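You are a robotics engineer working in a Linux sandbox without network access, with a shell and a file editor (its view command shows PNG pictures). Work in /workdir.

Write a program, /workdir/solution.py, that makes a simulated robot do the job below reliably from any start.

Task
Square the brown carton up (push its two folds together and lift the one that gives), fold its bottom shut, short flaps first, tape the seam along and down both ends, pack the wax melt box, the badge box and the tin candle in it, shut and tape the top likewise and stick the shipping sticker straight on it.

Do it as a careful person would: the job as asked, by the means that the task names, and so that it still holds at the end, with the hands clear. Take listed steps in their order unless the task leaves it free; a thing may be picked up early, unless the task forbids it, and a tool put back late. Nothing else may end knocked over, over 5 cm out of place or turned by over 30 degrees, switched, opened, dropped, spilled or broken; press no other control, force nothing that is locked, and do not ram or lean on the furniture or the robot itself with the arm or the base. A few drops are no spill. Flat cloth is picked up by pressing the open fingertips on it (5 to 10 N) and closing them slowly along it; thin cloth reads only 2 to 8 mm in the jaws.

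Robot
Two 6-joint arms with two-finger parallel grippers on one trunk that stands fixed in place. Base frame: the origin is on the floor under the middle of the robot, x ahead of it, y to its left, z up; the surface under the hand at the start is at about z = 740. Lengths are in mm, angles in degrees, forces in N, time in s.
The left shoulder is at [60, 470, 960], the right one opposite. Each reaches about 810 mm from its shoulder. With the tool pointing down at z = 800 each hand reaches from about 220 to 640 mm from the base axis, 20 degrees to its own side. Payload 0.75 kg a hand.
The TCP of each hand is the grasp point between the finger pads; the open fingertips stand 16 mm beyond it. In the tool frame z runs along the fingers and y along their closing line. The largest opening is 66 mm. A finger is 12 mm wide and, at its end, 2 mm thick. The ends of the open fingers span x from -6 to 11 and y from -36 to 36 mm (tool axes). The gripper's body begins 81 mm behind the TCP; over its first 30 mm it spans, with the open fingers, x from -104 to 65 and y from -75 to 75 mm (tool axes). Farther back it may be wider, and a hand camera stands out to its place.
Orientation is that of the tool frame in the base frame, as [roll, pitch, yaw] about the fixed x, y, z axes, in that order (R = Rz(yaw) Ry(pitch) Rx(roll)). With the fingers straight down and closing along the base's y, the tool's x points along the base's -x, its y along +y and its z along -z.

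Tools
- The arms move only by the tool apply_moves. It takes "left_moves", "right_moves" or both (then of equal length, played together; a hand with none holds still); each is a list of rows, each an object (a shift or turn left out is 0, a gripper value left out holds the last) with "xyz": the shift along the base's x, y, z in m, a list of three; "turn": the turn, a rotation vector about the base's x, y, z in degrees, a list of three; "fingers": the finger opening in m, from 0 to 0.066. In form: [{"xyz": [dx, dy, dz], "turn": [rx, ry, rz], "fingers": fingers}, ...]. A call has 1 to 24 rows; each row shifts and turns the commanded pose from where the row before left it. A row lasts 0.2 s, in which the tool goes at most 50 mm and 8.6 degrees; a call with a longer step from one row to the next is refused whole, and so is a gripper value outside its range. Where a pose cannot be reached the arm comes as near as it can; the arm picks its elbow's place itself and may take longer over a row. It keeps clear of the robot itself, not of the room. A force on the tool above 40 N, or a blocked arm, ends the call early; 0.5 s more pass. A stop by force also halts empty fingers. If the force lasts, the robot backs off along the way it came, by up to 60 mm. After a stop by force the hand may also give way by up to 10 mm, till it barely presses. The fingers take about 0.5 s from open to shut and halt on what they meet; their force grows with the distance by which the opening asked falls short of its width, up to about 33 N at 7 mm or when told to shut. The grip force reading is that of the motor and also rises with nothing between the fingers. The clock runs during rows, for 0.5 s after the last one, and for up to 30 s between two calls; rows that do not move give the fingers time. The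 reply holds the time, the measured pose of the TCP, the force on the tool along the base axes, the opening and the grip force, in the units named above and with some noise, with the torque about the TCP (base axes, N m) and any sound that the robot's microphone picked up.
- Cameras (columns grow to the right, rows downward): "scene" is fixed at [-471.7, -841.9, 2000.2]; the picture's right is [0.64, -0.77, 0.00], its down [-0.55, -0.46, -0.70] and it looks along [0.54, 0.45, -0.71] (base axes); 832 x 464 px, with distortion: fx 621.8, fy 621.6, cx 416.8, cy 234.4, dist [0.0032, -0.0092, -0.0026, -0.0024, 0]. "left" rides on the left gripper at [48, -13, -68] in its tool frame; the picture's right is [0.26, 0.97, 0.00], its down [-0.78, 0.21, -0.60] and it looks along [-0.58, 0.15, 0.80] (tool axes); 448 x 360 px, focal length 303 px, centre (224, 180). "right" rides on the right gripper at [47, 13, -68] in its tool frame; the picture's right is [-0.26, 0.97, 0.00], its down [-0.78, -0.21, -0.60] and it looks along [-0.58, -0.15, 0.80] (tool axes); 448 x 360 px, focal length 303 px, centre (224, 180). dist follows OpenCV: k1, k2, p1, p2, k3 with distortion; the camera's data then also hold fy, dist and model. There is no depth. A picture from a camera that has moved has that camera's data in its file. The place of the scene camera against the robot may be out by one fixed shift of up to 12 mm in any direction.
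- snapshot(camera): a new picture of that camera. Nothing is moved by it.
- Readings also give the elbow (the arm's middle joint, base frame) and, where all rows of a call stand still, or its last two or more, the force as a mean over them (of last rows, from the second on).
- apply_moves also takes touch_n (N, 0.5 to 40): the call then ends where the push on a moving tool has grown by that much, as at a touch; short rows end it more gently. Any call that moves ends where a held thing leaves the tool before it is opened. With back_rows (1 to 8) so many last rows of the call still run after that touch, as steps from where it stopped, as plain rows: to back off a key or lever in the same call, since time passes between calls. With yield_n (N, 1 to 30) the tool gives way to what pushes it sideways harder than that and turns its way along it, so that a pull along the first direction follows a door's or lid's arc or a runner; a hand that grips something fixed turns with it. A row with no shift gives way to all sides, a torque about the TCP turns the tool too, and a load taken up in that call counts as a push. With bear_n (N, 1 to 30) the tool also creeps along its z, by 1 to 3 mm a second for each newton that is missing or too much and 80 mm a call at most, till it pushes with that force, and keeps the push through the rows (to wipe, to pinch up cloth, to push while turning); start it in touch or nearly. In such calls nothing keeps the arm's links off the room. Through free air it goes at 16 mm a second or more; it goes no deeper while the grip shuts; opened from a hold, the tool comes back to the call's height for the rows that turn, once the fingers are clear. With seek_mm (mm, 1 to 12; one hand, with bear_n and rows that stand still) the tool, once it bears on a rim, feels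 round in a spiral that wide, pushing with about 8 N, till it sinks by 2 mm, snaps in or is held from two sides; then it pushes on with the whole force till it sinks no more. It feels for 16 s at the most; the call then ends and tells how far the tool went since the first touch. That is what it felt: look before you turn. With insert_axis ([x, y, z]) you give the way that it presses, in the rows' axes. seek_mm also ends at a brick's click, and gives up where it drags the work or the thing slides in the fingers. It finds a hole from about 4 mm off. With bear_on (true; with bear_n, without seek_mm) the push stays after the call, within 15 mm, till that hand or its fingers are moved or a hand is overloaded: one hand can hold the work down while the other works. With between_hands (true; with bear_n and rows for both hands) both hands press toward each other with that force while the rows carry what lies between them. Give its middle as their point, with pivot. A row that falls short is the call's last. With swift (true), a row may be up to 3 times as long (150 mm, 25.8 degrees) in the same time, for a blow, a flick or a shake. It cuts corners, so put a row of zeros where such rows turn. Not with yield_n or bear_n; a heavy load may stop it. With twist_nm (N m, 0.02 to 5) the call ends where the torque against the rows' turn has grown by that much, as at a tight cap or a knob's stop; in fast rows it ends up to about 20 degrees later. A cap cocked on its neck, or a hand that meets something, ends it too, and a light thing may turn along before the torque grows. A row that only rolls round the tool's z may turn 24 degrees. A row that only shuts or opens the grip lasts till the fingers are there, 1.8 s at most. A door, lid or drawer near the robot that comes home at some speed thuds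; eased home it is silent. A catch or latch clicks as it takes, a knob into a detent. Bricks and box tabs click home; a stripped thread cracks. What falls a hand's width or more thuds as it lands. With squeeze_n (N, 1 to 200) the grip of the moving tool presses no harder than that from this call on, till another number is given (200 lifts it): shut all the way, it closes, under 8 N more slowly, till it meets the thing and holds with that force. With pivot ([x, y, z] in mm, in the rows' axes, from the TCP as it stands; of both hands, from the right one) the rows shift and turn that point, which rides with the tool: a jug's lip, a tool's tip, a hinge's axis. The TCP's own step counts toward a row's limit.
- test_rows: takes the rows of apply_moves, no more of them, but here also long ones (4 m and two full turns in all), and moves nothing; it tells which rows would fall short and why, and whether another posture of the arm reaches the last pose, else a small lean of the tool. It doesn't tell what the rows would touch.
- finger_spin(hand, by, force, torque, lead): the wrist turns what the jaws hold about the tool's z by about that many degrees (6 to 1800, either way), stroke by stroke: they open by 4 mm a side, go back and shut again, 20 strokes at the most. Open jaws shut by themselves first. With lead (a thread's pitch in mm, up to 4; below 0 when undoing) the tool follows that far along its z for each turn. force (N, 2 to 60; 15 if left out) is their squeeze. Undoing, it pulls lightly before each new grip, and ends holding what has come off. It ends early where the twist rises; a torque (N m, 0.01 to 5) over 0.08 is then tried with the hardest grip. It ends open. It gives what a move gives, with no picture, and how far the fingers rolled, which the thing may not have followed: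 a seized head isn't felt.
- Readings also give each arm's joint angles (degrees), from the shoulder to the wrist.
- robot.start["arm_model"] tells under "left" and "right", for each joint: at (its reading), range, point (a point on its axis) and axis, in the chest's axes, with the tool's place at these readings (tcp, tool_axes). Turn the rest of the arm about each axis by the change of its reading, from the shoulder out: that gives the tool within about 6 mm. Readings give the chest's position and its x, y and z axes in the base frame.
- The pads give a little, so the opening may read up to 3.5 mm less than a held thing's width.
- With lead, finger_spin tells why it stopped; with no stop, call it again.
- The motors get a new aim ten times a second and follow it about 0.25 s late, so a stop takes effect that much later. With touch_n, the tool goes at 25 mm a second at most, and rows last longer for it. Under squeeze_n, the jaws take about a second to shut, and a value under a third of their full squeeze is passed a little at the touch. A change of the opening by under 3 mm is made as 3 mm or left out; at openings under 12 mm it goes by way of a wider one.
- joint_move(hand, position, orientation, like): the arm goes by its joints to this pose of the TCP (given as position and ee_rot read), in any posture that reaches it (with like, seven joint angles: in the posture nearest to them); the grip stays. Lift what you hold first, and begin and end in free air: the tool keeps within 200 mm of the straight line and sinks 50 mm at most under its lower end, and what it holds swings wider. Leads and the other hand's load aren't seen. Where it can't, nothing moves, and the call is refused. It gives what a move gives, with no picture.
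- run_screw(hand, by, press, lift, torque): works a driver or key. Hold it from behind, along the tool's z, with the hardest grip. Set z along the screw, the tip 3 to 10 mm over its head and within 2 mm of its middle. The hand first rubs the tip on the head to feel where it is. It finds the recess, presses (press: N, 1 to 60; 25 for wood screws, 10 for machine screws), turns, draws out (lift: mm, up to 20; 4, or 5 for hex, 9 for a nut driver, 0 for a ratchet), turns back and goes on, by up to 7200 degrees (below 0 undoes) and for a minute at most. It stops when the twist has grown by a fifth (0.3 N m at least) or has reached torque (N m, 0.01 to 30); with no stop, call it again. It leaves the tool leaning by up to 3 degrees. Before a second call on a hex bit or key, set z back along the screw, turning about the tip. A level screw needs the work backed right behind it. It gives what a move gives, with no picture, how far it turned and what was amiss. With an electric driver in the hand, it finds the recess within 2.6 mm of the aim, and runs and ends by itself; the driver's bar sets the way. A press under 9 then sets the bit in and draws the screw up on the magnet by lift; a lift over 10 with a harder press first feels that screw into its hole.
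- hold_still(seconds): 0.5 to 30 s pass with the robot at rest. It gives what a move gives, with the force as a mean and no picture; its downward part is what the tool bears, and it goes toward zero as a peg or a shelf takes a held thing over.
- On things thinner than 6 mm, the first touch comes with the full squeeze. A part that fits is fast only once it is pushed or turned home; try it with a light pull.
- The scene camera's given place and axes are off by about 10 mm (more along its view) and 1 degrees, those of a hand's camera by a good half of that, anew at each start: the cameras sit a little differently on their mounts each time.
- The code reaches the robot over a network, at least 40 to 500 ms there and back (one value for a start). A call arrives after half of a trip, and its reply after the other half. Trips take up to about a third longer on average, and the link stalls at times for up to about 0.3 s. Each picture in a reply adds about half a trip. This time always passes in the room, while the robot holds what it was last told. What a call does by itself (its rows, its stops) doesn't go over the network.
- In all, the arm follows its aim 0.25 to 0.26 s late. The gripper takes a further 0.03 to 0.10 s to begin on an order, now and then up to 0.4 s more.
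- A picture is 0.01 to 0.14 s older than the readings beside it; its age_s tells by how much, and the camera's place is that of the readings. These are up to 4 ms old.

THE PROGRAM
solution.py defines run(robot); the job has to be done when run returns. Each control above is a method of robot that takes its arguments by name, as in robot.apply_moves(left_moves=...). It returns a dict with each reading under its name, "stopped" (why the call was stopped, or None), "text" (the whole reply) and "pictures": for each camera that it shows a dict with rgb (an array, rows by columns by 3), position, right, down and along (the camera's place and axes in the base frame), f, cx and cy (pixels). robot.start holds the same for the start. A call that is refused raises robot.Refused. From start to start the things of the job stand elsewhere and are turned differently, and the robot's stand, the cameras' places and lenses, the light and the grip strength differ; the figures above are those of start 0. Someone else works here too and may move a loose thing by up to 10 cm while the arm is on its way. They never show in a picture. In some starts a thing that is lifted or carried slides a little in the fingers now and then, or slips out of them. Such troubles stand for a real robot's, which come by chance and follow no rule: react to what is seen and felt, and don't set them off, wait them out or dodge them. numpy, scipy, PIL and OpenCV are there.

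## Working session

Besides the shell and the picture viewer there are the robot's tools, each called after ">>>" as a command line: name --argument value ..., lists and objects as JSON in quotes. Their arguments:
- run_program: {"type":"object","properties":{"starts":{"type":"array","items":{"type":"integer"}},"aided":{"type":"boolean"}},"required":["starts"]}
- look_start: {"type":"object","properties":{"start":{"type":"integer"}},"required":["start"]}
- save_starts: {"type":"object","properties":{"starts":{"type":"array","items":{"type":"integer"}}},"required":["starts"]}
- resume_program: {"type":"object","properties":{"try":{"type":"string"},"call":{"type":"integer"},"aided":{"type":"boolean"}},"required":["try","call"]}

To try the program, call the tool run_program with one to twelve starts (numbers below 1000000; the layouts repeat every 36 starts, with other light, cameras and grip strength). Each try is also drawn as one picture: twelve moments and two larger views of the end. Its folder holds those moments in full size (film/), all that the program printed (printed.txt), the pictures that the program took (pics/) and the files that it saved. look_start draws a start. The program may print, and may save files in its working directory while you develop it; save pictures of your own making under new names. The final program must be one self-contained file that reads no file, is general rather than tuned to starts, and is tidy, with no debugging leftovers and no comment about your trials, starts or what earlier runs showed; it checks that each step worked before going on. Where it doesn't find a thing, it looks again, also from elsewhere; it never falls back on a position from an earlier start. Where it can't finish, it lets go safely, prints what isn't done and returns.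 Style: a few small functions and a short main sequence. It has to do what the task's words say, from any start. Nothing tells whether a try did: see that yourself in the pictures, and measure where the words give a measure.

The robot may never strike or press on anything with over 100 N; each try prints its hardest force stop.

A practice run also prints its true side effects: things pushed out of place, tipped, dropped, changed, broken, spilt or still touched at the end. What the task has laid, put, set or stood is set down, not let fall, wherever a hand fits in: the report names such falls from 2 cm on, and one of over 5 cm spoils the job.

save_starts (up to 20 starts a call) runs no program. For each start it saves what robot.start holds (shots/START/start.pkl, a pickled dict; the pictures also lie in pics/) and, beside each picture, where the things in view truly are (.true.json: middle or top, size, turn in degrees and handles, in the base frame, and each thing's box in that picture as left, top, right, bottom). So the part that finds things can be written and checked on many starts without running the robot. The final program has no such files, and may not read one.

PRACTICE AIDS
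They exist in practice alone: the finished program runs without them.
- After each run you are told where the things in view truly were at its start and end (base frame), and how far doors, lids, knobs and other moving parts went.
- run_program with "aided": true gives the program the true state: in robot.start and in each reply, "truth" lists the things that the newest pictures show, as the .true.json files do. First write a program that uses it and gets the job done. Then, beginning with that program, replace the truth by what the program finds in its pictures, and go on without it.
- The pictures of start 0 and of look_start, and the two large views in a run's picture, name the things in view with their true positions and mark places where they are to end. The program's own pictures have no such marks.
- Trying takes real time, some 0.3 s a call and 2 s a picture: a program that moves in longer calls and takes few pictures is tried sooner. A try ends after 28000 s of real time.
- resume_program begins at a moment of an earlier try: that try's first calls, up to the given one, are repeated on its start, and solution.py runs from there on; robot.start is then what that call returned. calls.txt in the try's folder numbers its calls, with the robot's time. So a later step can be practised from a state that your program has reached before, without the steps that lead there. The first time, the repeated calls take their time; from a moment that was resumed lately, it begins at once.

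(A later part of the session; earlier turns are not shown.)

```bash
cd /workdir && cat src/p2_arms.py
```

```text
# ---------------------------------------------------------------- arms

LIMITS = vec([-175, 175], [-104, 70], [2, 178], [-175, 175], [-105, 126], [-175, 175])
STIFFNESS = vec(72, 380, 300, 30, 115, 30)  # of the joints, N m per radian
UPPER_ARM, FOREARM, HAND, TIP = vec(60, 0, 300), 300, 216, 16
OPEN = 66
HAND_PARTS = [slab(vec(-6, 33 * side, 0), 12 * X, 3 * side * Y, vec(flare, 29 * side, -68))
              for side in (1, -1) for flare in (18, -18)] + [
    block(vec(0, 0, -112), (36, 150, 30)), block(vec(-82, 0, -122), (44, 42, 36)),
    block(vec(56, 0, -90), (18, 30, 16)), block(vec(0, 0, -170), (50, 60, 90))]
PLATFORM_FRONT, PLATFORM_TOP = 178, 845  # the robot keeps its hands out of this corner


class Arm:
    """One arm's kinematics, with its calibration and its joints' sag, play and give."""

    def __init__(self, name, side, home):
        self.name, self.side, self.home = name, side, home
        self.shoulder = vec(60, 470 * side, 960)
        self.offsets, self.shift = np.zeros(6), ZERO
        self.mount = self.finger_mask = None
        self.drop_load()

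    def drop_load(self):
        self.tool, self.weight, self.centre = ZERO, 0, ZERO

    def forward(self, q):
        R = rotation(-self.side * q[0] * UP) @ rotation(q[1] * Y)
        p = self.shoulder + R @ UPPER_ARM
        R = R @ rotation(q[2] * Y)
        p = p + FOREARM * R[:, 2]
        R = R @ rotation(-self.side * q[3] * UP) @ rotation(q[4] * Y) @ rotation(-self.side * q[5] * UP)
        return Pose(p + HAND * R[:, 2], R)

    def inverse(self, pose):
        """The joint angles of both wrist postures, or none beyond reach."""
        wrist = pose.p - HAND * pose.R[:, 2] - self.shoulder
        upper, kink = norm(UPPER_ARM), np.arctan2(UPPER_ARM[0], UPPER_ARM[2])
        cosine = (wrist @ wrist - upper ** 2 - FOREARM ** 2) / (2 * upper * FOREARM)
        if abs(cosine) > 1:
            return []
        bend = np.arccos(cosine)
        lift = (np.arctan2(norm(wrist[:2]), wrist[2])
                - np.arctan2(FOREARM * np.sin(bend), upper + FOREARM * cosine))
        swing, lift, bend = bearing(wrist), np.degrees(lift - kink), np.degrees(bend + kink)
        M = (rotation(swing * UP) @ rotation((lift + bend) * Y)).T @ pose.R
        first, last = bearing(M[:, 2]), bearing(M[2] * [-1, 1, 1])
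        tilt = np.degrees(np.arccos(np.clip(M[2, 2], -1, 1)))
        signs = vec(-self.side, 1, 1, -self.side, 1, -self.side)
        return [wrap(signs * vec(swing, lift, bend, first + flip, sign * tilt, last + flip))
                for flip, sign in ((0, 1), (180, -1))]

    def true(self, q):
        return self.forward(q + self.offsets).moved(self.shift)

    def postures(self, pose):
        return [q - self.offsets for q in self.inverse(pose.moved(-self.shift))]

    def nearest(self, options, q):
        if not options:
            raise Trouble(f"a place is out of the {self.name} arm's reach")
        return min((q + wrap(option - q) for option in options), key=lambda option: abs(option - q).sum())

    def follow(self, path, q):
        """The ease of a path (how far the joints stay from their ends and from straight), and its last joint angles."""
        ease = np.inf
        for a, b in zip(path[:1] + path, path):
            count = a.steps_to(b, 50, 12)
            for k in range(1, count + 1):
                options = self.postures(a.towards(b, k / count))
                if not options:
                    return -999, q
                q = self.nearest(options, q)
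                ease = min(ease, (q - LIMITS[:, 0]).min(), (LIMITS[:, 1] - q).min(), abs(q[4]) - 8, q[2] - 25)
        return ease, q

    def way_home(self, pose, q):
        """The ease of the way home, the joint angles there, and the pose there: turned as it is, or more easily."""
        z = pose.R[:, 2]
        turns = (Rotation.align_vectors([aim], [z])[0].as_matrix() for aim in (z, -UP, z + .7 * X - .3 * UP))
        ends = (Pose(self.home, turn @ pose.R, OPEN) for turn in turns)
        return choose(((*self.follow([pose, end], q), end) for end in ends), lambda way: way[0], 12)

    def best_posture(self, path):
        """The ease of the path, from home and back there, and the joint angles to begin it with."""
        options = [(-999, None)]
        for q in self.postures(path[0]):
            ease, last = self.follow(path, q)
            if ease >= 0:
                there, q, _ = self.way_home(path[0], q)
                ease = min(ease, there, self.way_home(path[-1], last)[0])
            options.append((ease, q))
        return max(options, key=lambda option: option[0])

    def easiest(self, paths):
        return choose(paths, lambda path: self.best_posture(path)[0], 10)

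    def sag_and_play(self, q):
        pose = self.forward(q)
        reach = norm((pose.p - 116 * pose.R[:, 2] - self.shoulder)[:2]) / 1000
        return vec(0, 2.4 * reach, .4, 0, 0, 0), vec(.12, .33 + 1.05 * reach, .3, .2, .25, .12)

    def give(self, q, pose):
        """How far the joints give under the pose's push and the load's weight."""
        force = pose.push + self.weight * UP
        if not force.any():
            return 0
        torque = np.cross(pose.R @ self.tool, pose.push) + np.cross(pose.R @ self.centre, self.weight * UP)
        here = self.forward(q)
        nudged = [self.forward(q + .01 * joint) for joint in np.eye(6)]
        work = vec(*[force @ (n.p - here.p) + torque @ np.radians(rotvec(n.R @ here.R.T)) for n in nudged])
        return np.degrees(work / 1000 / np.radians(.01) / STIFFNESS)

    def read(self, reply):
        R = Rotation.from_euler("xyz", reply[self.name + "_ee_rot"], degrees=True).as_matrix()
        tips = Pose(reply[self.name + "_position"] + TIP * R[:, 2], R)
        rough = np.delete(reply[self.name + "_joint angles"], 2)
        self.q = self.nearest(self.inverse(tips), rough) if rough[2] > 25 and abs(rough[4]) > 8 else rough
        self.pose = self.true(self.q)
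        self.force = vec(*reply[self.name + "_contact_force"])
        self.torque = vec(*reply[self.name + "_ft_torque"])
        self.opening = reply[self.name + "_opening"]

    def settle(self, sent=None):
        """Takes the present pose as the goal, after a stop or a move by the joints."""
        self.goal, self.wanted, self.turned_at = self.pose, self.q, self.q
        self.way, self.travel, self.bias = np.zeros((3, 6))
        self.sent = sent or self.forward(self.q - self.sag_and_play(self.q)[0])

    def command(self, pose):
        """What must be sent for the hand to come to rest at the pose, with its push."""
        q = self.wanted = self.nearest(self.postures(pose), self.wanted)
        change = q - self.turned_at
        moves = abs(change) > .1
        self.travel = np.where(moves, self.travel * (np.sign(change) == self.way) + abs(change), self.travel)
        self.way = np.where(moves, np.sign(change), self.way)
        self.turned_at = np.where(moves, q, self.turned_at)
        sag, play = self.sag_and_play(q)
        return self.forward(q - sag - self.bias + play * self.way + self.give(q, pose))

    def rows_to(self, target, count, fingers):
        tcp = [pose.p - TIP * pose.R[:, 2] for pose in (self.sent, target)]
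        row = {"xyz": list((tcp[1] - tcp[0]) / count / 1000), "turn": list(rotvec(target.R @ self.sent.R.T) / count)}
        if fingers is not None:
            row["fingers"] = fingers / 1000
        self.sent = target
        return [row] * count

    def learn(self):
        """Corrects for what is left of the error after a move through free air."""
        error = self.q - self.wanted
        if abs(error).max() < 1.5:
            self.bias = np.clip(self.bias + .7 * error * (self.travel > .8), -.8, .8)

    @property
    def lag(self):
        return self.goal.p - self.pose.p


class Rig:
    """The robot: moves its arms along paths of poses and takes pictures."""

    def __init__(self, robot):
        self.robot, self.heard = robot, ""
        self.left = Arm("left", 1, vec(340, 220, 1030))
        self.right = Arm("right", -1, vec(360, -400, 1030))
        self.arms = (self.left, self.right)
        self.scene_error, self.table_tones, self.table_front, self.table_left = np.zeros(6), {}, None, None
        self.take(robot.start)
        for arm in self.arms:
            arm.settle()
            picture = robot.start["pictures"][arm.name]
            arm.given_mount = arm.mount = arm.forward(arm.q).inverse().carry(camera_pose(picture))

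    def take(self, reply):
        for arm in self.arms:
            arm.read(reply)
        self.heard += " ".join(line for line in reply["text"].split("\n") if line.startswith("heard"))

    def move(self, paths, step=40, turn=7, free=False, **options):
        """Plays equally long paths for one or both arms; it is trouble if they end early."""
        rows = {arm: [] for arm in paths}
        if not all(arm.postures(pose) for arm, path in paths.items() for pose in path):
            raise Trouble("a place is out of reach")
        for poses in zip(*paths.values()):
            count = max(arm.goal.steps_to(pose, step, turn) for arm, pose in zip(paths, poses))
            for k in range(1, count + 1):
                targets = [arm.command(arm.goal.towards(pose, k / count)) for arm, pose in zip(paths, poses)]
                split = max(arm.sent.steps_to(target, 46, 8.3) for arm, target in zip(paths, targets))
                for arm, pose, target in zip(paths, poses, targets):
                    rows[arm] += arm.rows_to(target, split, pose.fingers)
            for arm, pose in zip(paths, poses):
                arm.goal = pose.opened(None)
        for first in range(0, max(map(len, rows.values())), 24):
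            batch = {arm.name + "_moves": rows[arm][first:first + 24] for arm in rows}
            reply = self.robot.apply_moves(**batch, **options)
            self.take(reply)
            stop = reply["stopped"] or ("out of reach" if "out of reach" in reply["text"] else None)
            if stop:
                for arm in self.arms if "measured one" in reply["text"] else paths:
                    arm.settle()
                raise Trouble(f"a move was stopped: {stop}")
        if free:
            for arm in paths:
                arm.learn()

    def go(self, arm, *path, **options):
        self.move({arm: path}, **options)

    def grip(self, arm, fingers, **options):
        self.go(arm, *[arm.goal.opened(fingers)] * 5, **options)

    def take_hold(self, arm, width, squeeze=200):
        self.grip(arm, 0, squeeze_n=squeeze)
        self.check_hold(arm, width)

    def check_hold(self, arm, width):
        if not width - 5 < arm.opening < max(width + 4, 13):
            raise Trouble(f"the {arm.name} hand has no proper hold")

    def wait(self, seconds):
        self.take(self.robot.hold_still(seconds=seconds))

    def jump(self, arm, q):
        """Goes by the joints, which is safe only high above the table; if need be with the wrist raised."""
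        raised = [np.r_[0, -20, 100, arm.q[3:] + part * (q - arm.q)[3:]] for part in (0, .33, .67, 1)]
        for stops in ([q], raised + [q]):
            try:
                for stop in stops:
                    sent = arm.forward(stop - arm.sag_and_play(stop)[0])
                    angles = Rotation.from_matrix(sent.R).as_euler("xyz", degrees=True)
                    self.take(self.robot.joint_move(hand=arm.name, position=list(sent.p - TIP * sent.R[:, 2]),
                                                    orientation=list(angles), like=list(np.insert(stop, 2, 0))))
                    arm.settle(sent)
                return
            except self.robot.Refused:
                continue
        raise Trouble(f"the {arm.name} arm finds no way to its next posture")

    def enter(self, paths):
        """Takes the hands to the first poses of their paths, in postures that can follow them."""
        for arm, path in paths.items():
            ease, q = arm.best_posture(path)
            if ease < 0:
                raise Trouble(f"the {arm.name} arm cannot follow its path")
            self.jump(arm, q)
        self.move({arm: path[:1] for arm, path in paths.items()}, free=True, squeeze_n=200)

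    def leave(self, *arms):
        self.move({arm: [arm.way_home(arm.goal, arm.q)[2]] * 3 for arm in arms})

    def strive(self, arm, *path, **options):
        """Goes on along the path whatever stops it on the way."""
        for pose in path:
            try:
                self.go(arm, pose, **options)
            except Trouble:
                arm.settle()

    def retrace(self, arm, path):
        """Goes back along the path to its first pose, to put down what the hand holds, as long as it holds it."""
        self.wait(1.5)
        reached = np.argmin([norm(pose.p - arm.goal.p) for pose in path])
        for pose in path[reached::-1]:
            if arm.opening > 12:
                self.strive(arm, pose.opened(None), step=20, turn=5)

    def back_off(self, *arms):
        """Lets go and takes the hands home from wherever they are."""
        for arm in arms:
            arm.drop_load()
            if arm.pose.p[2] < 1000:
                here = arm.pose.opened(min(arm.opening + 28, OPEN))
                back = here.moved(-60 * here.R[:, 2])
                self.strive(arm, here, here, back, back.moved(40 * UP), step=20)
            self.strive(arm, *[arm.way_home(arm.pose, arm.q)[2]] * 2, step=25)

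    def make_way(self, arm):
        """Takes the other hand home, if it is still where it has looked from."""
        self.back_off(*[other for other in self.arms if other is not arm and norm(other.pose.p - other.home) > 80])

    def touch_table(self, arms):
        """Lowers the hands until each stalls under a growing force; gives their heights then."""
        seen, heights = {arm: [] for arm in arms}, {}
        for _ in range(25):
            self.move({arm: [arm.goal.moved(-UP)] for arm in arms if arm not in heights})
            for arm in set(arms) - set(heights):
                seen[arm].append((arm.pose.p[2], arm.force[2]))
                z, force = np.transpose(seen[arm])
                rise = force[-1] - np.median(force[:-2]) if len(z) > 2 else 0
                if rise > 14 or rise > 5.5 and z[-3] - z[-1] < .6:
                    heights[arm] = z[-1]
            if len(heights) == len(arms):
                return heights
        raise Trouble("the table is not where it should be")

    def view(self, arm=None):
        """A new picture from that arm's camera, or else from the scene camera."""
        name = arm.name if arm else "scene"
        return View(self, arm, self.robot.snapshot(camera=name)["pictures"][name])
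```

>>> run_program --starts '[28,30,33,29,2,7]' --aided true

```text
start 28: the program ran to its end; ended at 440 s after 329 calls; force stops 0; side effects: none; picture: runs/100_start28/film.png
truly, at the start (base frame, mm): wax melt box middle [441.0, 173.0, 756.0], turned 15.0 degrees; brown carton inside top [419.0, 8.0, 818.0], turned -114.0 degrees; badge box middle [280.0, 281.0, 754.0], turned -30.0 degrees; tin candle middle [431.0, 325.0, 758.0], turned -141.0 degrees; shipping sticker middle [521.0, 297.0, 815.0], turned -92.0 degrees; brown carton back bottom flap middle [317.0, -110.0, 751.0], turned to 0.0 degrees (shut 90.0, open 0.0); label feeder middle [547.0, 296.0, 777.0], turned -92.0 degrees; brown carton left bottom flap middle [395.0, 52.0, 748.0], turned to 0.0 degrees (shut 90.0, open 0.0); brown carton right bottom flap middle [308.0, -139.0, 744.0], turned to -0.0 degrees (shut 90.0, open 0.0); brown carton front bottom flap middle [379.0, 26.0, 742.0], turned to 0.0 degrees (shut 90.0, open 0.0); brown carton back wall middle [398.0, -147.0, 751.0], turned to 178.0 degrees (shut 90.0, open 0.0); brown carton right wall middle [385.0, -174.0, 744.0], turned to 2.0 degrees (shut 90.0, open 0.0); brown carton left wall middle [472.0, 17.0, 748.0], turned to 2.0 degrees (shut 90.0, open 0.0); brown carton back top flap middle [479.0, -183.0, 751.0], turned to 0.0 degrees (shut 90.0, open 0.0); brown carton right top flap middle [463.0, -209.0, 744.0], turned to -0.0 degrees (shut 90.0, open 0.0); brown carton front top flap middle [541.0, -47.0, 742.0], turned to 0.0 degrees (shut 90.0, open 0.0)
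truly, at the end (base frame, mm): brown carton middle [460.0, -10.0, 742.0], turned -114.0 degrees; wax melt box middle [441.0, 173.0, 756.0], turned 15.0 degrees; brown carton inside top [419.0, 8.0, 818.0], turned -114.0 degrees; badge box middle [280.0, 281.0, 754.0], turned -30.0 degrees; tin candle middle [431.0, 325.0, 758.0], turned -141.0 degrees; shipping sticker middle [521.0, 297.0, 815.0], turned -92.0 degrees; red tape gun middle [393.0, -530.0, 789.0], turned 122.0 degrees; brown carton left bottom flap middle [395.0, 52.0, 748.0], turned to 0.0 degrees (shut 90.0, open 0.0); label feeder middle [547.0, 296.0, 777.0], turned -92.0 degrees; brown carton front bottom flap middle [379.0, 26.0, 742.0], turned to 0.0 degrees (shut 90.0, open 0.0); brown carton right top flap middle [463.0, -209.0, 744.0], turned to -0.0 degrees (shut 90.0, open 0.0); brown carton right wall middle [385.0, -174.0, 744.0], turned to 2.0 degrees (shut 90.0, open 0.0); brown carton left wall middle [472.0, 17.0, 748.0], turned to 2.0 degrees (shut 90.0, open 0.0); brown carton back top flap middle [479.0, -183.0, 751.0], turned to 0.0 degrees (shut 90.0, open 0.0); brown carton back wall middle [398.0, -147.0, 751.0], turned to 178.0 degrees (shut 90.0, open 0.0); brown carton right bottom flap middle [308.0, -139.0, 744.0], turned to -0.0 degrees (shut 90.0, open 0.0)
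truly, parts that move: brown carton back bottom flap turns from 90 (shut) to 0 (open) degrees: 0 at the start, 0 to 0 on the way, 0 at the end; brown carton left bottom flap turns from 90 (shut) to 0 (open) degrees: 0 at the start, 0 to 0 on the way, 0 at the end; brown carton right bottom flap turns from 90 (shut) to 0 (open) degrees: -0 at the start, -0 to -0 on the way, -0 at the end; brown carton front bottom flap turns from 90 (shut) to 0 (open) degrees: 0 at the start, 0 to 0 on the way, 0 at the end; brown carton back wall turns from 90 (shut) to 0 (open) degrees: 178 at the start, 178 to 178 on the way, 178 at the end; brown carton right wall turns from 90 (shut) to 0 (open) degrees: 2 at the start, 2 to 2 on the way, 2 at the end; brown carton left wall turns from 90 (shut) to 0 (open) degrees: 2 at the start, 2 to 2 on the way, 2 at the end; brown carton back top flap turns from 90 (shut) to 0 (open) degrees: 0 at the start, 0 to 0 on the way, 0 at the end

start 30: the program ran to its end; ended at 314 s after 210 calls; force stops 0; side effects: none; picture: runs/100_start30/film.png
truly, at the start (base frame, mm): brown carton middle [322.0, 21.0, 742.0], turned -2.0 degrees; wax melt box middle [407.0, 177.0, 756.0], turned -1.0 degrees; brown carton inside top [320.0, -24.0, 818.0], turned -2.0 degrees; badge box middle [416.0, 284.0, 754.0], turned 15.0 degrees; tin candle middle [243.0, 237.0, 758.0], turned 110.0 degrees; shipping sticker middle [559.0, 210.0, 815.0], turned -91.0 degrees; brown carton left wall middle [292.0, 22.0, 748.0], turned to 2.0 degrees (shut 90.0, open 0.0); brown carton left bottom flap middle [289.0, -63.0, 748.0], turned to 0.0 degrees (shut 90.0, open 0.0); brown carton front bottom flap middle [319.0, -68.0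, 742.0], turned to 0.0 degrees (shut 90.0, open 0.0); brown carton back wall middle [472.0, 15.0, 751.0], turned to 178.0 degrees (shut 90.0, open 0.0); brown carton back bottom flap middle [468.0, -74.0, 751.0], turned to 0.0 degrees (shut 90.0, open 0.0); brown carton left top flap middle [295.0, 107.0, 748.0], turned to 0.0 degrees (shut 90.0, open 0.0); brown carton front top flap middle [326.0, 109.0, 742.0], turned to 0.0 degrees (shut 90.0, open 0.0); brown carton back top flap middle [475.0, 104.0, 751.0], turned to 0.0 degrees (shut 90.0, open 0.0); red tape gun middle [379.0, -330.0, 769.0], turned 9.0 degrees; label feeder middle [585.0, 210.0, 777.0], turned -91.0 degrees
truly, at the end (base frame, mm): brown carton middle [322.0, 21.0, 742.0], turned -2.0 degrees; wax melt box middle [407.0, 177.0, 756.0], turned -1.0 degrees; brown carton inside top [320.0, -24.0, 818.0], turned -2.0 degrees; badge box middle [416.0, 284.0, 754.0], turned 15.0 degrees; tin candle middle [243.0, 237.0, 758.0], turned 110.0 degrees; shipping sticker middle [559.0, 210.0, 815.0], turned -91.0 degrees; red tape gun middle [433.0, -649.0, 769.0], turned 5.0 degrees; brown carton left top flap middle [295.0, 107.0, 748.0], turned to 0.0 degrees (shut 90.0, open 0.0); brown carton front top flap middle [326.0, 109.0, 742.0], turned to 0.0 degrees (shut 90.0, open 0.0); brown carton back top flap middle [475.0, 104.0, 751.0], turned to 0.0 degrees (shut 90.0, open 0.0); label feeder middle [585.0, 210.0, 777.0], turned -91.0 degrees; brown carton left wall middle [292.0, 22.0, 748.0], turned to 2.0 degrees (shut 90.0, open 0.0); brown carton back wall middle [472.0, 15.0, 751.0], turned to 178.0 degrees (shut 90.0, open 0.0)
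truly, parts that move: brown carton left wall turns from 90 (shut) to 0 (open) degrees: 2 at the start, 2 to 2 on the way, 2 at the end; brown carton left bottom flap turns from 90 (shut) to 0 (open) degrees: 0 at the start, 0 to 0 on the way, 0 at the end; brown carton front bottom flap turns from 90 (shut) to 0 (open) degrees: 0 at the start, 0 to 0 on the way, 0 at the end; brown carton back wall turns from 90 (shut) to 0 (open) degrees: 178 at the start, 178 to 178 on the way, 178 at the end; brown carton back bottom flap turns from 90 (shut) to 0 (open) degrees: 0 at the start, 0 to 0 on the way, 0 at the end; brown carton left top flap turns from 90 (shut) to 0 (open) degrees: 0 at the start, 0 to 0 on the way, 0 at the end; brown carton front top flap turns from 90 (shut) to 0 (open) degrees: 0 at the start, 0 to 0 on the way, 0 at the end; brown carton back top flap turns from 90 (shut) to 0 (open) degrees: 0 at the start, 0 to 0 on the way, 0 at the end

start 33: the program ran to its end; ended at 411 s after 326 calls; force stops 0; side effects: none; picture: runs/100_start33/film.png
truly, at the start (base frame, mm): brown carton middle [469.0, -5.0, 742.0], turned -90.0 degrees; wax melt box middle [469.0, 180.0, 756.0], turned 0.0 degrees; brown carton inside top [424.0, -5.0, 818.0], turned -90.0 degrees; badge box middle [612.0, 133.0, 754.0], turned 179.0 degrees; tin candle middle [457.0, 272.0, 758.0], turned 40.0 degrees; shipping sticker middle [554.0, 290.0, 815.0], turned -90.0 degrees; brown carton front bottom flap middle [380.0, -5.0, 742.0], turned to 0.0 degrees (shut 90.0, open 0.0); brown carton back bottom flap middle [380.0, -155.0, 751.0], turned to 0.0 degrees (shut 90.0, open 0.0); brown carton left bottom flap middle [384.0,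 25.0, 748.0], turned to 0.0 degrees (shut 90.0, open 0.0); label feeder middle [580.0, 290.0, 777.0], turned -90.0 degrees; brown carton right bottom flap middle [384.0, -185.0, 744.0], turned to -0.0 degrees (shut 90.0, open 0.0); brown carton left wall middle [469.0, 25.0, 748.0], turned to 2.0 degrees (shut 90.0, open 0.0); brown carton back wall middle [469.0, -155.0, 751.0], turned to 178.0 degrees (shut 90.0, open 0.0); brown carton right wall middle [469.0, -185.0, 744.0], turned to 2.0 degrees (shut 90.0, open 0.0); brown carton left top flap middle [554.0, 25.0, 748.0], turned to 0.0 degrees (shut 90.0, open 0.0); brown carton front top flap middle [558.0, -5.0, 742.0], turned to 0.0 degrees (shut 90.0, open 0.0)
truly, at the end (base frame, mm): brown carton middle [469.0, -5.0, 742.0], turned -90.0 degrees; wax melt box middle [469.0, 180.0, 756.0], turned 0.0 degrees; brown carton inside top [424.0, -5.0, 818.0], turned -90.0 degrees; badge box middle [612.0, 133.0, 754.0], turned 179.0 degrees; tin candle middle [457.0, 272.0, 758.0], turned 40.0 degrees; shipping sticker middle [554.0, 290.0, 815.0], turned -90.0 degrees; red tape gun middle [422.0, -506.0, 789.0], turned -41.0 degrees; brown carton left bottom flap middle [384.0, 25.0, 748.0], turned to 0.0 degrees (shut 90.0, open 0.0); label feeder middle [580.0, 290.0, 777.0], turned -90.0 degrees; brown carton back bottom flap middle [380.0, -155.0, 751.0], turned to 0.0 degrees (shut 90.0, open 0.0); brown carton left wall middle [469.0, 25.0, 748.0], turned to 2.0 degrees (shut 90.0, open 0.0); brown carton right wall middle [469.0, -185.0, 744.0], turned to 2.0 degrees (shut 90.0, open 0.0); brown carton front bottom flap middle [380.0, -5.0, 742.0], turned to 0.0 degrees (shut 90.0, open 0.0); brown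 carton back wall middle [469.0, -155.0, 751.0], turned to 178.0 degrees (shut 90.0, open 0.0); brown carton right top flap middle [554.0, -185.0, 744.0], turned to -0.0 degrees (shut 90.0, open 0.0); brown carton left top flap middle [554.0, 25.0, 748.0], turned to 0.0 degrees (shut 90.0, open 0.0)
truly, parts that move: brown carton front bottom flap turns from 90 (shut) to 0 (open) degrees: 0 at the start, 0 to 0 on the way, 0 at the end; brown carton back bottom flap turns from 90 (shut) to 0 (open) degrees: 0 at the start, 0 to 0 on the way, 0 at the end; brown carton left bottom flap turns from 90 (shut) to 0 (open) degrees: 0 at the start, 0 to 0 on the way, 0 at the end; brown carton right bottom flap turns from 90 (shut) to 0 (open) degrees: -0 at the start, -0 to -0 on the way, -0 at the end; brown carton left wall turns from 90 (shut) to 0 (open) degrees: 2 at the start, 2 to 2 on the way, 2 at the end; brown carton back wall turns from 90 (shut) to 0 (open) degrees: 178 at the start, 178 to 178 on the way, 178 at the end; brown carton right wall turns from 90 (shut) to 0 (open) degrees: 2 at the start, 2 to 2 on the way, 2 at the end; brown carton left top flap turns from 90 (shut) to 0 (open) degrees: 0 at the start, 0 to 0 on the way, 0 at the end

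start 29: the program ran to its end; ended at 647 s after 465 calls; force stops 0; side effects: none; picture: runs/100_start29/film.png
truly, at the start (base frame, mm): brown carton middle [443.0, -78.0, 742.0], turned -84.0 degrees; wax melt box middle [407.0, 100.0, 756.0], turned 14.0 degrees; brown carton inside top [398.0, -83.0, 818.0], turned -84.0 degrees; badge box middle [318.0, 274.0, 754.0], turned 171.0 degrees; tin candle middle [458.0, 287.0, 758.0], turned 96.0 degrees; shipping sticker middle [554.0, 240.0, 815.0], turned -90.0 degrees; brown carton left bottom flap middle [355.0, -57.0, 748.0], turned to 0.0 degrees (shut 90.0, open 0.0); brown carton front bottom flap middle [354.0, -87.0, 742.0], turned to 0.0 degrees (shut 90.0, open 0.0); brown carton left wall middle [440.0, -48.0, 748.0], turned to 2.0 degrees (shut 90.0, open 0.0); brown carton back bottom flap middle [370.0, -236.0, 751.0], turned to 0.0 degrees (shut 90.0, open 0.0); brown carton back wall middle [458.0, -227.0, 751.0], turned to 178.0 degrees (shut 90.0, open 0.0); brown carton right bottom flap middle [377.0, -266.0, 744.0], turned to -0.0 degrees (shut 90.0, open 0.0); brown carton left top flap middle [524.0, -39.0, 748.0], turned to 0.0 degrees (shut 90.0, open 0.0); brown carton front top flap middle [531.0, -69.0, 742.0], turned to 0.0 degrees (shut 90.0, open 0.0); brown carton right wall middle [461.0, -257.0, 744.0], turned to 2.0 degrees (shut 90.0, open 0.0); brown carton back top flap middle [547.0, -218.0, 751.0], turned to 0.0 degrees (shut 90.0, open 0.0)
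truly, at the end (base frame, mm): brown carton middle [457.0, -56.0, 742.0], turned -95.0 degrees; wax melt box middle [407.0, 100.0, 756.0], turned 14.0 degrees; badge box middle [318.0, 274.0, 754.0], turned 171.0 degrees; tin candle middle [458.0, 287.0, 758.0], turned 96.0 degrees; shipping sticker middle [554.0, 240.0, 815.0], turned -90.0 degrees; red tape gun middle [391.0, -536.0, 789.0], turned 112.0 degrees; brown carton right bottom flap middle [357.0, -228.0, 744.0], turned to 0.2 degrees (shut 90.0, open 0.0); brown carton right wall middle [441.0, -236.0, 744.0], turned to 2.0 degrees (shut 90.0, open 0.0); brown carton back bottom flap middle [356.0, -197.0, 751.0], turned to 0.1 degrees (shut 90.0, open 0.0); brown carton back wall middle [444.0, -205.0, 751.0], turned to 178.0 degrees (shut 90.0, open 0.0); label feeder middle [580.0, 240.0, 777.0], turned -90.0 degrees; brown carton left bottom flap middle [375.0, -18.0, 748.0], turned to 0.1 degrees (shut 90.0, open 0.0); brown carton back top flap middle [533.0, -213.0, 751.0], turned to 0.1 degrees (shut 90.0, open 0.0); brown carton front bottom flap middle [369.0, -48.0, 742.0], turned to 0.2 degrees (shut 90.0, open 0.0); brown carton left wall middle [460.0, -26.0, 748.0], turned to 2.0 degrees (shut 90.0, open 0.0); brown carton left top flap middle [545.0, -34.0, 748.0], turned to 0.1 degrees (shut 90.0, open 0.0)
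truly, parts that move: brown carton left bottom flap turns from 90 (shut) to 0 (open) degrees: 0 at the start, 0 to 0.1 on the way, 0.1 at the end; brown carton front bottom flap turns from 90 (shut) to 0 (open) degrees: 0 at the start, 0 to 0.2 on the way, 0.2 at the end; brown carton left wall turns from 90 (shut) to 0 (open) degrees: 2 at the start, 2 to 2 on the way, 2 at the end; brown carton back bottom flap turns from 90 (shut) to 0 (open) degrees: 0 at the start, 0 to 0.1 on the way, 0.1 at the end; brown carton back wall turns from 90 (shut) to 0 (open) degrees: 178 at the start, 178 to 178 on the way, 178 at the end; brown carton right bottom flap turns from 90 (shut) to 0 (open) degrees: -0 at the start, -0 to 0.2 on the way, 0.2 at the end; brown carton left top flap turns from 90 (shut) to 0 (open) degrees: 0 at the start, 0 to 0.1 on the way, 0.1 at the end; brown carton front top flap turns from 90 (shut) to 0 (open) degrees: 0 at the start, 0 to 0.1 on the way, 0.1 at the end

start 2: the program ran to its end; ended at 635 s after 401 calls; force stops 0; side effects: none; picture: runs/100_start2/film.png
truly, at the start (base frame, mm): wax melt box middle [347.0, 303.0, 756.0], turned -123.0 degrees; brown carton inside top [416.0, -90.0, 818.0], turned -90.0 degrees; badge box middle [337.0, 145.0, 754.0], turned 98.0 degrees; tin candle middle [448.0, 152.0, 758.0], turned -129.0 degrees; shipping sticker middle [539.0, 179.0, 815.0], turned -92.0 degrees; label feeder middle [565.0, 177.0, 777.0], turned -92.0 degrees; brown carton left bottom flap middle [375.0, -60.0, 748.0], turned to 0.0 degrees (shut 90.0, open 0.0); brown carton front bottom flap middle [371.0, -90.0, 742.0], turned to 0.0 degrees (shut 90.0, open 0.0); brown carton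 back bottom flap middle [372.0, -240.0, 751.0], turned to 0.0 degrees (shut 90.0, open 0.0); brown carton left wall middle [460.0, -60.0, 748.0], turned to 2.0 degrees (shut 90.0, open 0.0); brown carton right bottom flap middle [376.0, -270.0, 744.0], turned to -0.0 degrees (shut 90.0, open 0.0); brown carton back wall middle [461.0, -240.0, 751.0], turned to 178.0 degrees (shut 90.0, open 0.0); brown carton right wall middle [461.0, -270.0, 744.0], turned to 2.0 degrees (shut 90.0, open 0.0); brown carton left top flap middle [545.0, -60.0, 748.0], turned to 0.0 degrees (shut 90.0, open 0.0); brown carton front top flap middle [549.0, -90.0, 742.0], turned to 0.0 degrees (shut 90.0, open 0.0); brown carton back top flap middle [550.0, -240.0, 751.0], turned to 0.0 degrees (shut 90.0, open 0.0)
truly, at the end (base frame, mm): brown carton middle [460.0, -90.0, 742.0], turned -90.0 degrees; wax melt box middle [347.0, 303.0, 756.0], turned -123.0 degrees; badge box middle [337.0, 145.0, 754.0], turned 98.0 degrees; tin candle middle [448.0, 152.0, 758.0], turned -129.0 degrees; shipping sticker middle [539.0, 179.0, 815.0], turned -92.0 degrees; red tape gun middle [370.0, -510.0, 789.0], turned 117.0 degrees; brown carton right bottom flap middle [376.0, -270.0, 744.0], turned to -0.0 degrees (shut 90.0, open 0.0); brown carton back bottom flap middle [372.0, -240.0, 751.0], turned to 0.0 degrees (shut 90.0, open 0.0); brown carton right wall middle [461.0, -270.0, 744.0], turned to 2.0 degrees (shut 90.0, open 0.0); brown carton back wall middle [461.0, -240.0, 751.0], turned to 178.0 degrees (shut 90.0, open 0.0); label feeder middle [565.0, 177.0, 777.0], turned -92.0 degrees; brown carton right top flap middle [546.0, -270.0, 744.0], turned to -0.0 degrees (shut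 90.0, open 0.0); brown carton back top flap middle [550.0, -240.0, 751.0], turned to 0.0 degrees (shut 90.0, open 0.0); brown carton left bottom flap middle [375.0, -60.0, 748.0], turned to 0.0 degrees (shut 90.0, open 0.0); brown carton left wall middle [460.0, -60.0, 748.0], turned to 2.0 degrees (shut 90.0, open 0.0); brown carton front bottom flap middle [371.0, -90.0, 742.0], turned to 0.0 degrees (shut 90.0, open 0.0)
truly, parts that move: brown carton left bottom flap turns from 90 (shut) to 0 (open) degrees: 0 at the start, 0 to 0 on the way, 0 at the end; brown carton front bottom flap turns from 90 (shut) to 0 (open) degrees: 0 at the start, 0 to 0 on the way, 0 at the end; brown carton back bottom flap turns from 90 (shut) to 0 (open) degrees: 0 at the start, 0 to 0 on the way, 0 at the end; brown carton left wall turns from 90 (shut) to 0 (open) degrees: 2 at the start, 2 to 2 on the way, 2 at the end; brown carton right bottom flap turns from 90 (shut) to 0 (open) degrees: -0 at the start, -0 to -0 on the way, -0 at the end; brown carton back wall turns from 90 (shut) to 0 (open) degrees: 178 at the start, 178 to 178 on the way, 178 at the end; brown carton right wall turns from 90 (shut) to 0 (open) degrees: 2 at the start, 2 to 2 on the way, 2 at the end; brown carton left top flap turns from 90 (shut) to 0 (open) degrees: 0 at the start, 0 to 0 on the way, 0 at the end

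start 7: the program ran to its end; ended at 438 s after 327 calls; force stops 0; side effects: none; picture: runs/100_start7/film.png
truly, at the start (base frame, mm): brown carton middle [341.0, -198.0, 742.0], turned -76.0 degrees; wax melt box middle [359.0, -6.0, 756.0], turned -37.0 degrees; brown carton inside top [298.0, -210.0, 818.0], turned -76.0 degrees; badge box middle [331.0, 99.0, 754.0], turned -168.0 degrees; tin candle middle [223.0, -14.0, 758.0], turned -96.0 degrees; shipping sticker middle [446.0, 142.0, 815.0], turned -72.0 degrees; brown carton back top flap middle [464.0, -321.0, 751.0], turned to 0.0 degrees (shut 90.0, open 0.0); brown carton back wall middle [378.0, -344.0, 751.0], turned to 178.0 degrees (shut 90.0, open 0.0); label feeder middle [470.0, 150.0, 777.0], turned -72.0 degrees; brown carton back bottom flap middle [292.0, -366.0, 751.0], turned to 0.0 degrees (shut 90.0, open 0.0); brown carton front top flap middle [427.0, -176.0, 742.0], turned to 0.0 degrees (shut 90.0, open 0.0); leaflet middle [698.0, -257.0, 873.0], turned -90.0 degrees; brown carton left top flap middle [416.0, -148.0, 748.0], turned to 0.0 degrees (shut 90.0, open 0.0); brown carton left wall middle [333.0, -169.0, 748.0], turned to 2.0 degrees (shut 90.0, open 0.0); brown carton front bottom flap middle [255.0, -221.0, 742.0], turned to 0.0 degrees (shut 90.0, open 0.0); brown carton left bottom flap middle [251.0, -190.0, 748.0], turned to 0.0 degrees (shut 90.0, open 0.0)
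truly, at the end (base frame, mm): brown carton middle [349.0, -150.0, 742.0], turned -94.0 degrees; wax melt box middle [360.0, 0.0, 756.0], turned -30.0 degrees; brown carton inside top [305.0, -147.0, 818.0], turned -94.0 degrees; badge box middle [331.0, 99.0, 754.0], turned -168.0 degrees; tin candle middle [223.0, -14.0, 758.0], turned -96.0 degrees; shipping sticker middle [446.0, 142.0, 815.0], turned -72.0 degrees; red tape gun middle [422.0, -569.0, 789.0], turned 136.0 degrees; label feeder middle [470.0, 150.0, 777.0], turned -72.0 degrees; brown carton back wall middle [338.0, -299.0, 751.0], turned to 178.0 degrees (shut 90.0, open 0.0); brown carton back top flap middle [427.0, -306.0, 751.0], turned to 0.0 degrees (shut 90.0, open 0.0); brown carton back bottom flap middle [250.0, -293.0, 751.0], turned to 0.0 degrees (shut 90.0, open 0.0); brown carton front top flap middle [438.0, -156.0, 742.0], turned to 0.0 degrees (shut 90.0, open 0.0); brown carton left wall middle [351.0, -120.0, 748.0], turned to 2.0 degrees (shut 90.0, open 0.0); brown carton front bottom flap middle [261.0, -144.0, 742.0], turned to 0.0 degrees (shut 90.0, open 0.0); brown carton left top flap middle [436.0, -126.0, 748.0], turned to 0.0 degrees (shut 90.0, open 0.0); leaflet middle [698.0, -257.0, 873.0], turned -90.0 degrees
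truly, parts that move: brown carton back top flap turns from 90 (shut) to 0 (open) degrees: 0 at the start, 0 to 0 on the way, 0 at the end; brown carton back wall turns from 90 (shut) to 0 (open) degrees: 178 at the start, 178 to 178 on the way, 178 at the end; brown carton back bottom flap turns from 90 (shut) to 0 (open) degrees: 0 at the start, 0 to 0 on the way, 0 at the end; brown carton front top flap turns from 90 (shut) to 0 (open) degrees: 0 at the start, 0 to 0 on the way, 0 at the end; brown carton left top flap turns from 90 (shut) to 0 (open) degrees: 0 at the start, 0 to 0 on the way, 0 at the end; brown carton left wall turns from 90 (shut) to 0 (open) degrees: 2 at the start, 2 to 2 on the way, 2 at the end; brown carton front bottom flap turns from 90 (shut) to 0 (open) degrees: 0 at the start, 0 to 0 on the way, 0 at the end; brown carton left bottom flap turns from 90 (shut) to 0 (open) degrees: 0 at the start, 0 to 0 on the way, 0 at the end
```

```bash
cd /workdir && for s in 28 33; do echo "=========== $s"; sed -n '/==== drop 0/,$p' runs/100_start$s/log.txt | grep -E '====|##' | grep -v look_at | cut -c1-220 | head -50; done
```

```text
=========== 28
==== drop 0 at 11 call 76
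  ## [89] find_gun tape gun 398.6 -527.8 124.7 6.7 3.8 | true ([396.0, -529.0, 789.0], 124.0, 90)
  ## [93] grasp_gun tape gun 398.6 -528.5 124.0 5.1 5.1 | true ([396.0, -529.0, 789.0], 124.0, 90)
  ## TROUBLE the right hand has no proper hold
  ## [114] find_gun tape gun 398.2 -528.1 124.5 6.5 3.6 | true ([396.0, -529.0, 789.0], 124.0, 90)
  ## [118] grasp_gun tape gun 398.2 -528.6 123.7 5.1 5.1 | true ([396.0, -529.0, 789.0], 124.0, 90)
  ## TROUBLE the right hand has no proper hold
  ## [139] find_gun tape gun 397.7 -528.5 123.8 6.5 3.7 | true ([395.0, -530.0, 789.0], 123.0, 90)
  ## [143] grasp_gun tape gun 394.0 -531.4 127.0 6.7 | true ([395.0, -530.0, 789.0], 123.0, 90)
  ## TROUBLE the right hand has no proper hold
  ## [164] find_gun tape gun 397.6 -528.7 123.8 6.5 3.7 | true ([395.0, -530.0, 789.0], 123.0, 90)
  ## [168] grasp_gun tape gun 394.3 -531.1 126.6 5.1 7.0 | true ([395.0, -530.0, 789.0], 123.0, 90)
  ## TROUBLE the right hand has no proper hold
  ## [189] find_gun tape gun 397.8 -528.1 124.0 6.5 3.8 | true ([395.0, -530.0, 789.0], 123.0, 90)
  ## [193] grasp_gun tape gun 394.7 -530.9 126.7 7.2 | true ([395.0, -530.0, 789.0], 123.0, 90)
  ## TROUBLE the right hand has no proper hold
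  ## [214] find_gun tape gun 397.8 -528.3 123.8 6.4 3.7 | true ([395.0, -530.0, 789.0], 123.0, 90)
  ## [218] grasp_gun tape gun 393.7 -531.7 127.3 5.1 6.4 | true ([395.0, -530.0, 789.0], 123.0, 90)
  ## TROUBLE the right hand has no proper hold
  ## [239] find_gun tape gun 397.5 -527.7 124.2 6.4 3.8 | true ([395.0, -529.0, 789.0], 124.0, 90)
  ## [243] grasp_gun tape gun 393.9 -530.4 127.1 6.7 | true ([395.0, -529.0, 789.0], 124.0, 90)
  ## TROUBLE the right hand has no proper hold
  ## [264] find_gun tape gun 397.2 -528.1 123.6 6.5 3.8 | true ([395.0, -529.0, 789.0], 123.0, 90)
  ## [268] grasp_gun tape gun 393.1 -531.1 126.8 5.2 6.7 | true ([395.0, -529.0, 789.0], 123.0, 90)
  ## TROUBLE the right hand has no proper hold
  ## [289] find_gun tape gun 397.3 -527.0 124.5 6.3 3.6 | true ([395.0, -529.0, 789.0], 124.0, 90)
  ## [293] grasp_gun tape gun 397.7 -527.9 123.7 4.9 4.9 | true ([395.0, -529.0, 789.0], 124.0, 90)
  ## TROUBLE the right hand has no proper hold
  ## [314] find_gun tape gun 396.3 -527.9 123.3 6.5 3.7 | true ([394.0, -529.0, 789.0], 123.0, 90)
  ## [318] grasp_gun tape gun 396.5 -528.5 122.7 5.1 5.1 | true ([394.0, -529.0, 789.0], 123.0, 90)
  ## TROUBLE the right hand has no proper hold
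  ## TROUBLE the right hand has no proper hold
==== FAILED the right hand has no proper hold
=========== 33
==== drop 0 at 7 call 73
  ## [86] find_gun tape gun 425.0 -505.6 -40.9 6.2 3.8 | true ([422.0, -506.0, 789.0], -42.0, 90)
  ## [90] grasp_gun tape gun NOT FOUND 4.7 4.7 | true ([422.0, -506.0, 789.0], -42.0, 90)
  ## TROUBLE the right hand has no proper hold
  ## [111] find_gun tape gun 425.5 -506.1 -41.0 6.2 3.8 | true ([422.0, -505.0, 789.0], -42.0, 90)
  ## [115] grasp_gun tape gun NOT FOUND 4.7 4.7 | true ([422.0, -505.0, 789.0], -42.0, 90)
  ## TROUBLE the right hand has no proper hold
  ## [136] find_gun tape gun 425.5 -505.7 -40.9 6.3 3.9 | true ([422.0, -505.0, 789.0], -42.0, 90)
  ## [140] grasp_gun tape gun NOT FOUND 4.7 4.7 | true ([422.0, -505.0, 789.0], -42.0, 90)
  ## TROUBLE the right hand has no proper hold
  ## [161] find_gun tape gun 425.7 -505.8 -40.9 6.3 4.0 | true ([422.0, -505.0, 789.0], -42.0, 90)
  ## [165] grasp_gun tape gun NOT FOUND 4.4 4.4 | true ([422.0, -505.0, 789.0], -42.0, 90)
  ## TROUBLE the right hand has no proper hold
  ## [186] find_gun tape gun 425.6 -505.4 -41.5 6.3 4.0 | true ([423.0, -505.0, 789.0], -42.0, 90)
  ## [190] grasp_gun tape gun 410.8 -492.5 -40.0 4.8 4.8 | true ([423.0, -505.0, 789.0], -42.0, 90)
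  ## TROUBLE the right hand has no proper hold
  ## [211] find_gun tape gun 425.4 -505.5 -40.7 6.3 3.9 | true ([423.0, -505.0, 789.0], -42.0, 90)
  ## [215] grasp_gun tape gun NOT FOUND 4.7 4.7 | true ([423.0, -505.0, 789.0], -42.0, 90)
  ## TROUBLE the right hand has no proper hold
  ## [236] find_gun tape gun 425.6 -506.0 -40.7 6.5 4.2 | true ([423.0, -505.0, 789.0], -42.0, 90)
  ## [240] grasp_gun tape gun NOT FOUND 4.2 4.5 | true ([423.0, -505.0, 789.0], -42.0, 90)
  ## TROUBLE the right hand has no proper hold
  ## [261] find_gun tape gun 425.9 -505.5 -41.1 6.3 3.8 | true ([423.0, -505.0, 789.0], -42.0, 90)
  ## [265] grasp_gun tape gun NOT FOUND 4.6 4.6 | true ([423.0, -505.0, 789.0], -42.0, 90)
  ## TROUBLE the right hand has no proper hold
  ## [286] find_gun tape gun 425.7 -505.6 -41.0 6.3 3.9 | true ([423.0, -505.0, 789.0], -42.0, 90)
  ## [290] grasp_gun tape gun NOT FOUND 4.7 4.7 | true ([423.0, -505.0, 789.0], -42.0, 90)
  ## TROUBLE the right hand has no proper hold
  ## [311] find_gun tape gun 425.6 -505.7 -40.7 6.2 4.0 | true ([423.0, -505.0, 789.0], -42.0, 90)
  ## [315] grasp_gun tape gun 414.1 -495.6 -39.0 4.9 4.9 | true ([423.0, -505.0, 789.0], -42.0, 90)
  ## TROUBLE the right hand has no proper hold
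  ## TROUBLE the right hand has no proper hold
==== FAILED the right hand has no proper hold
```

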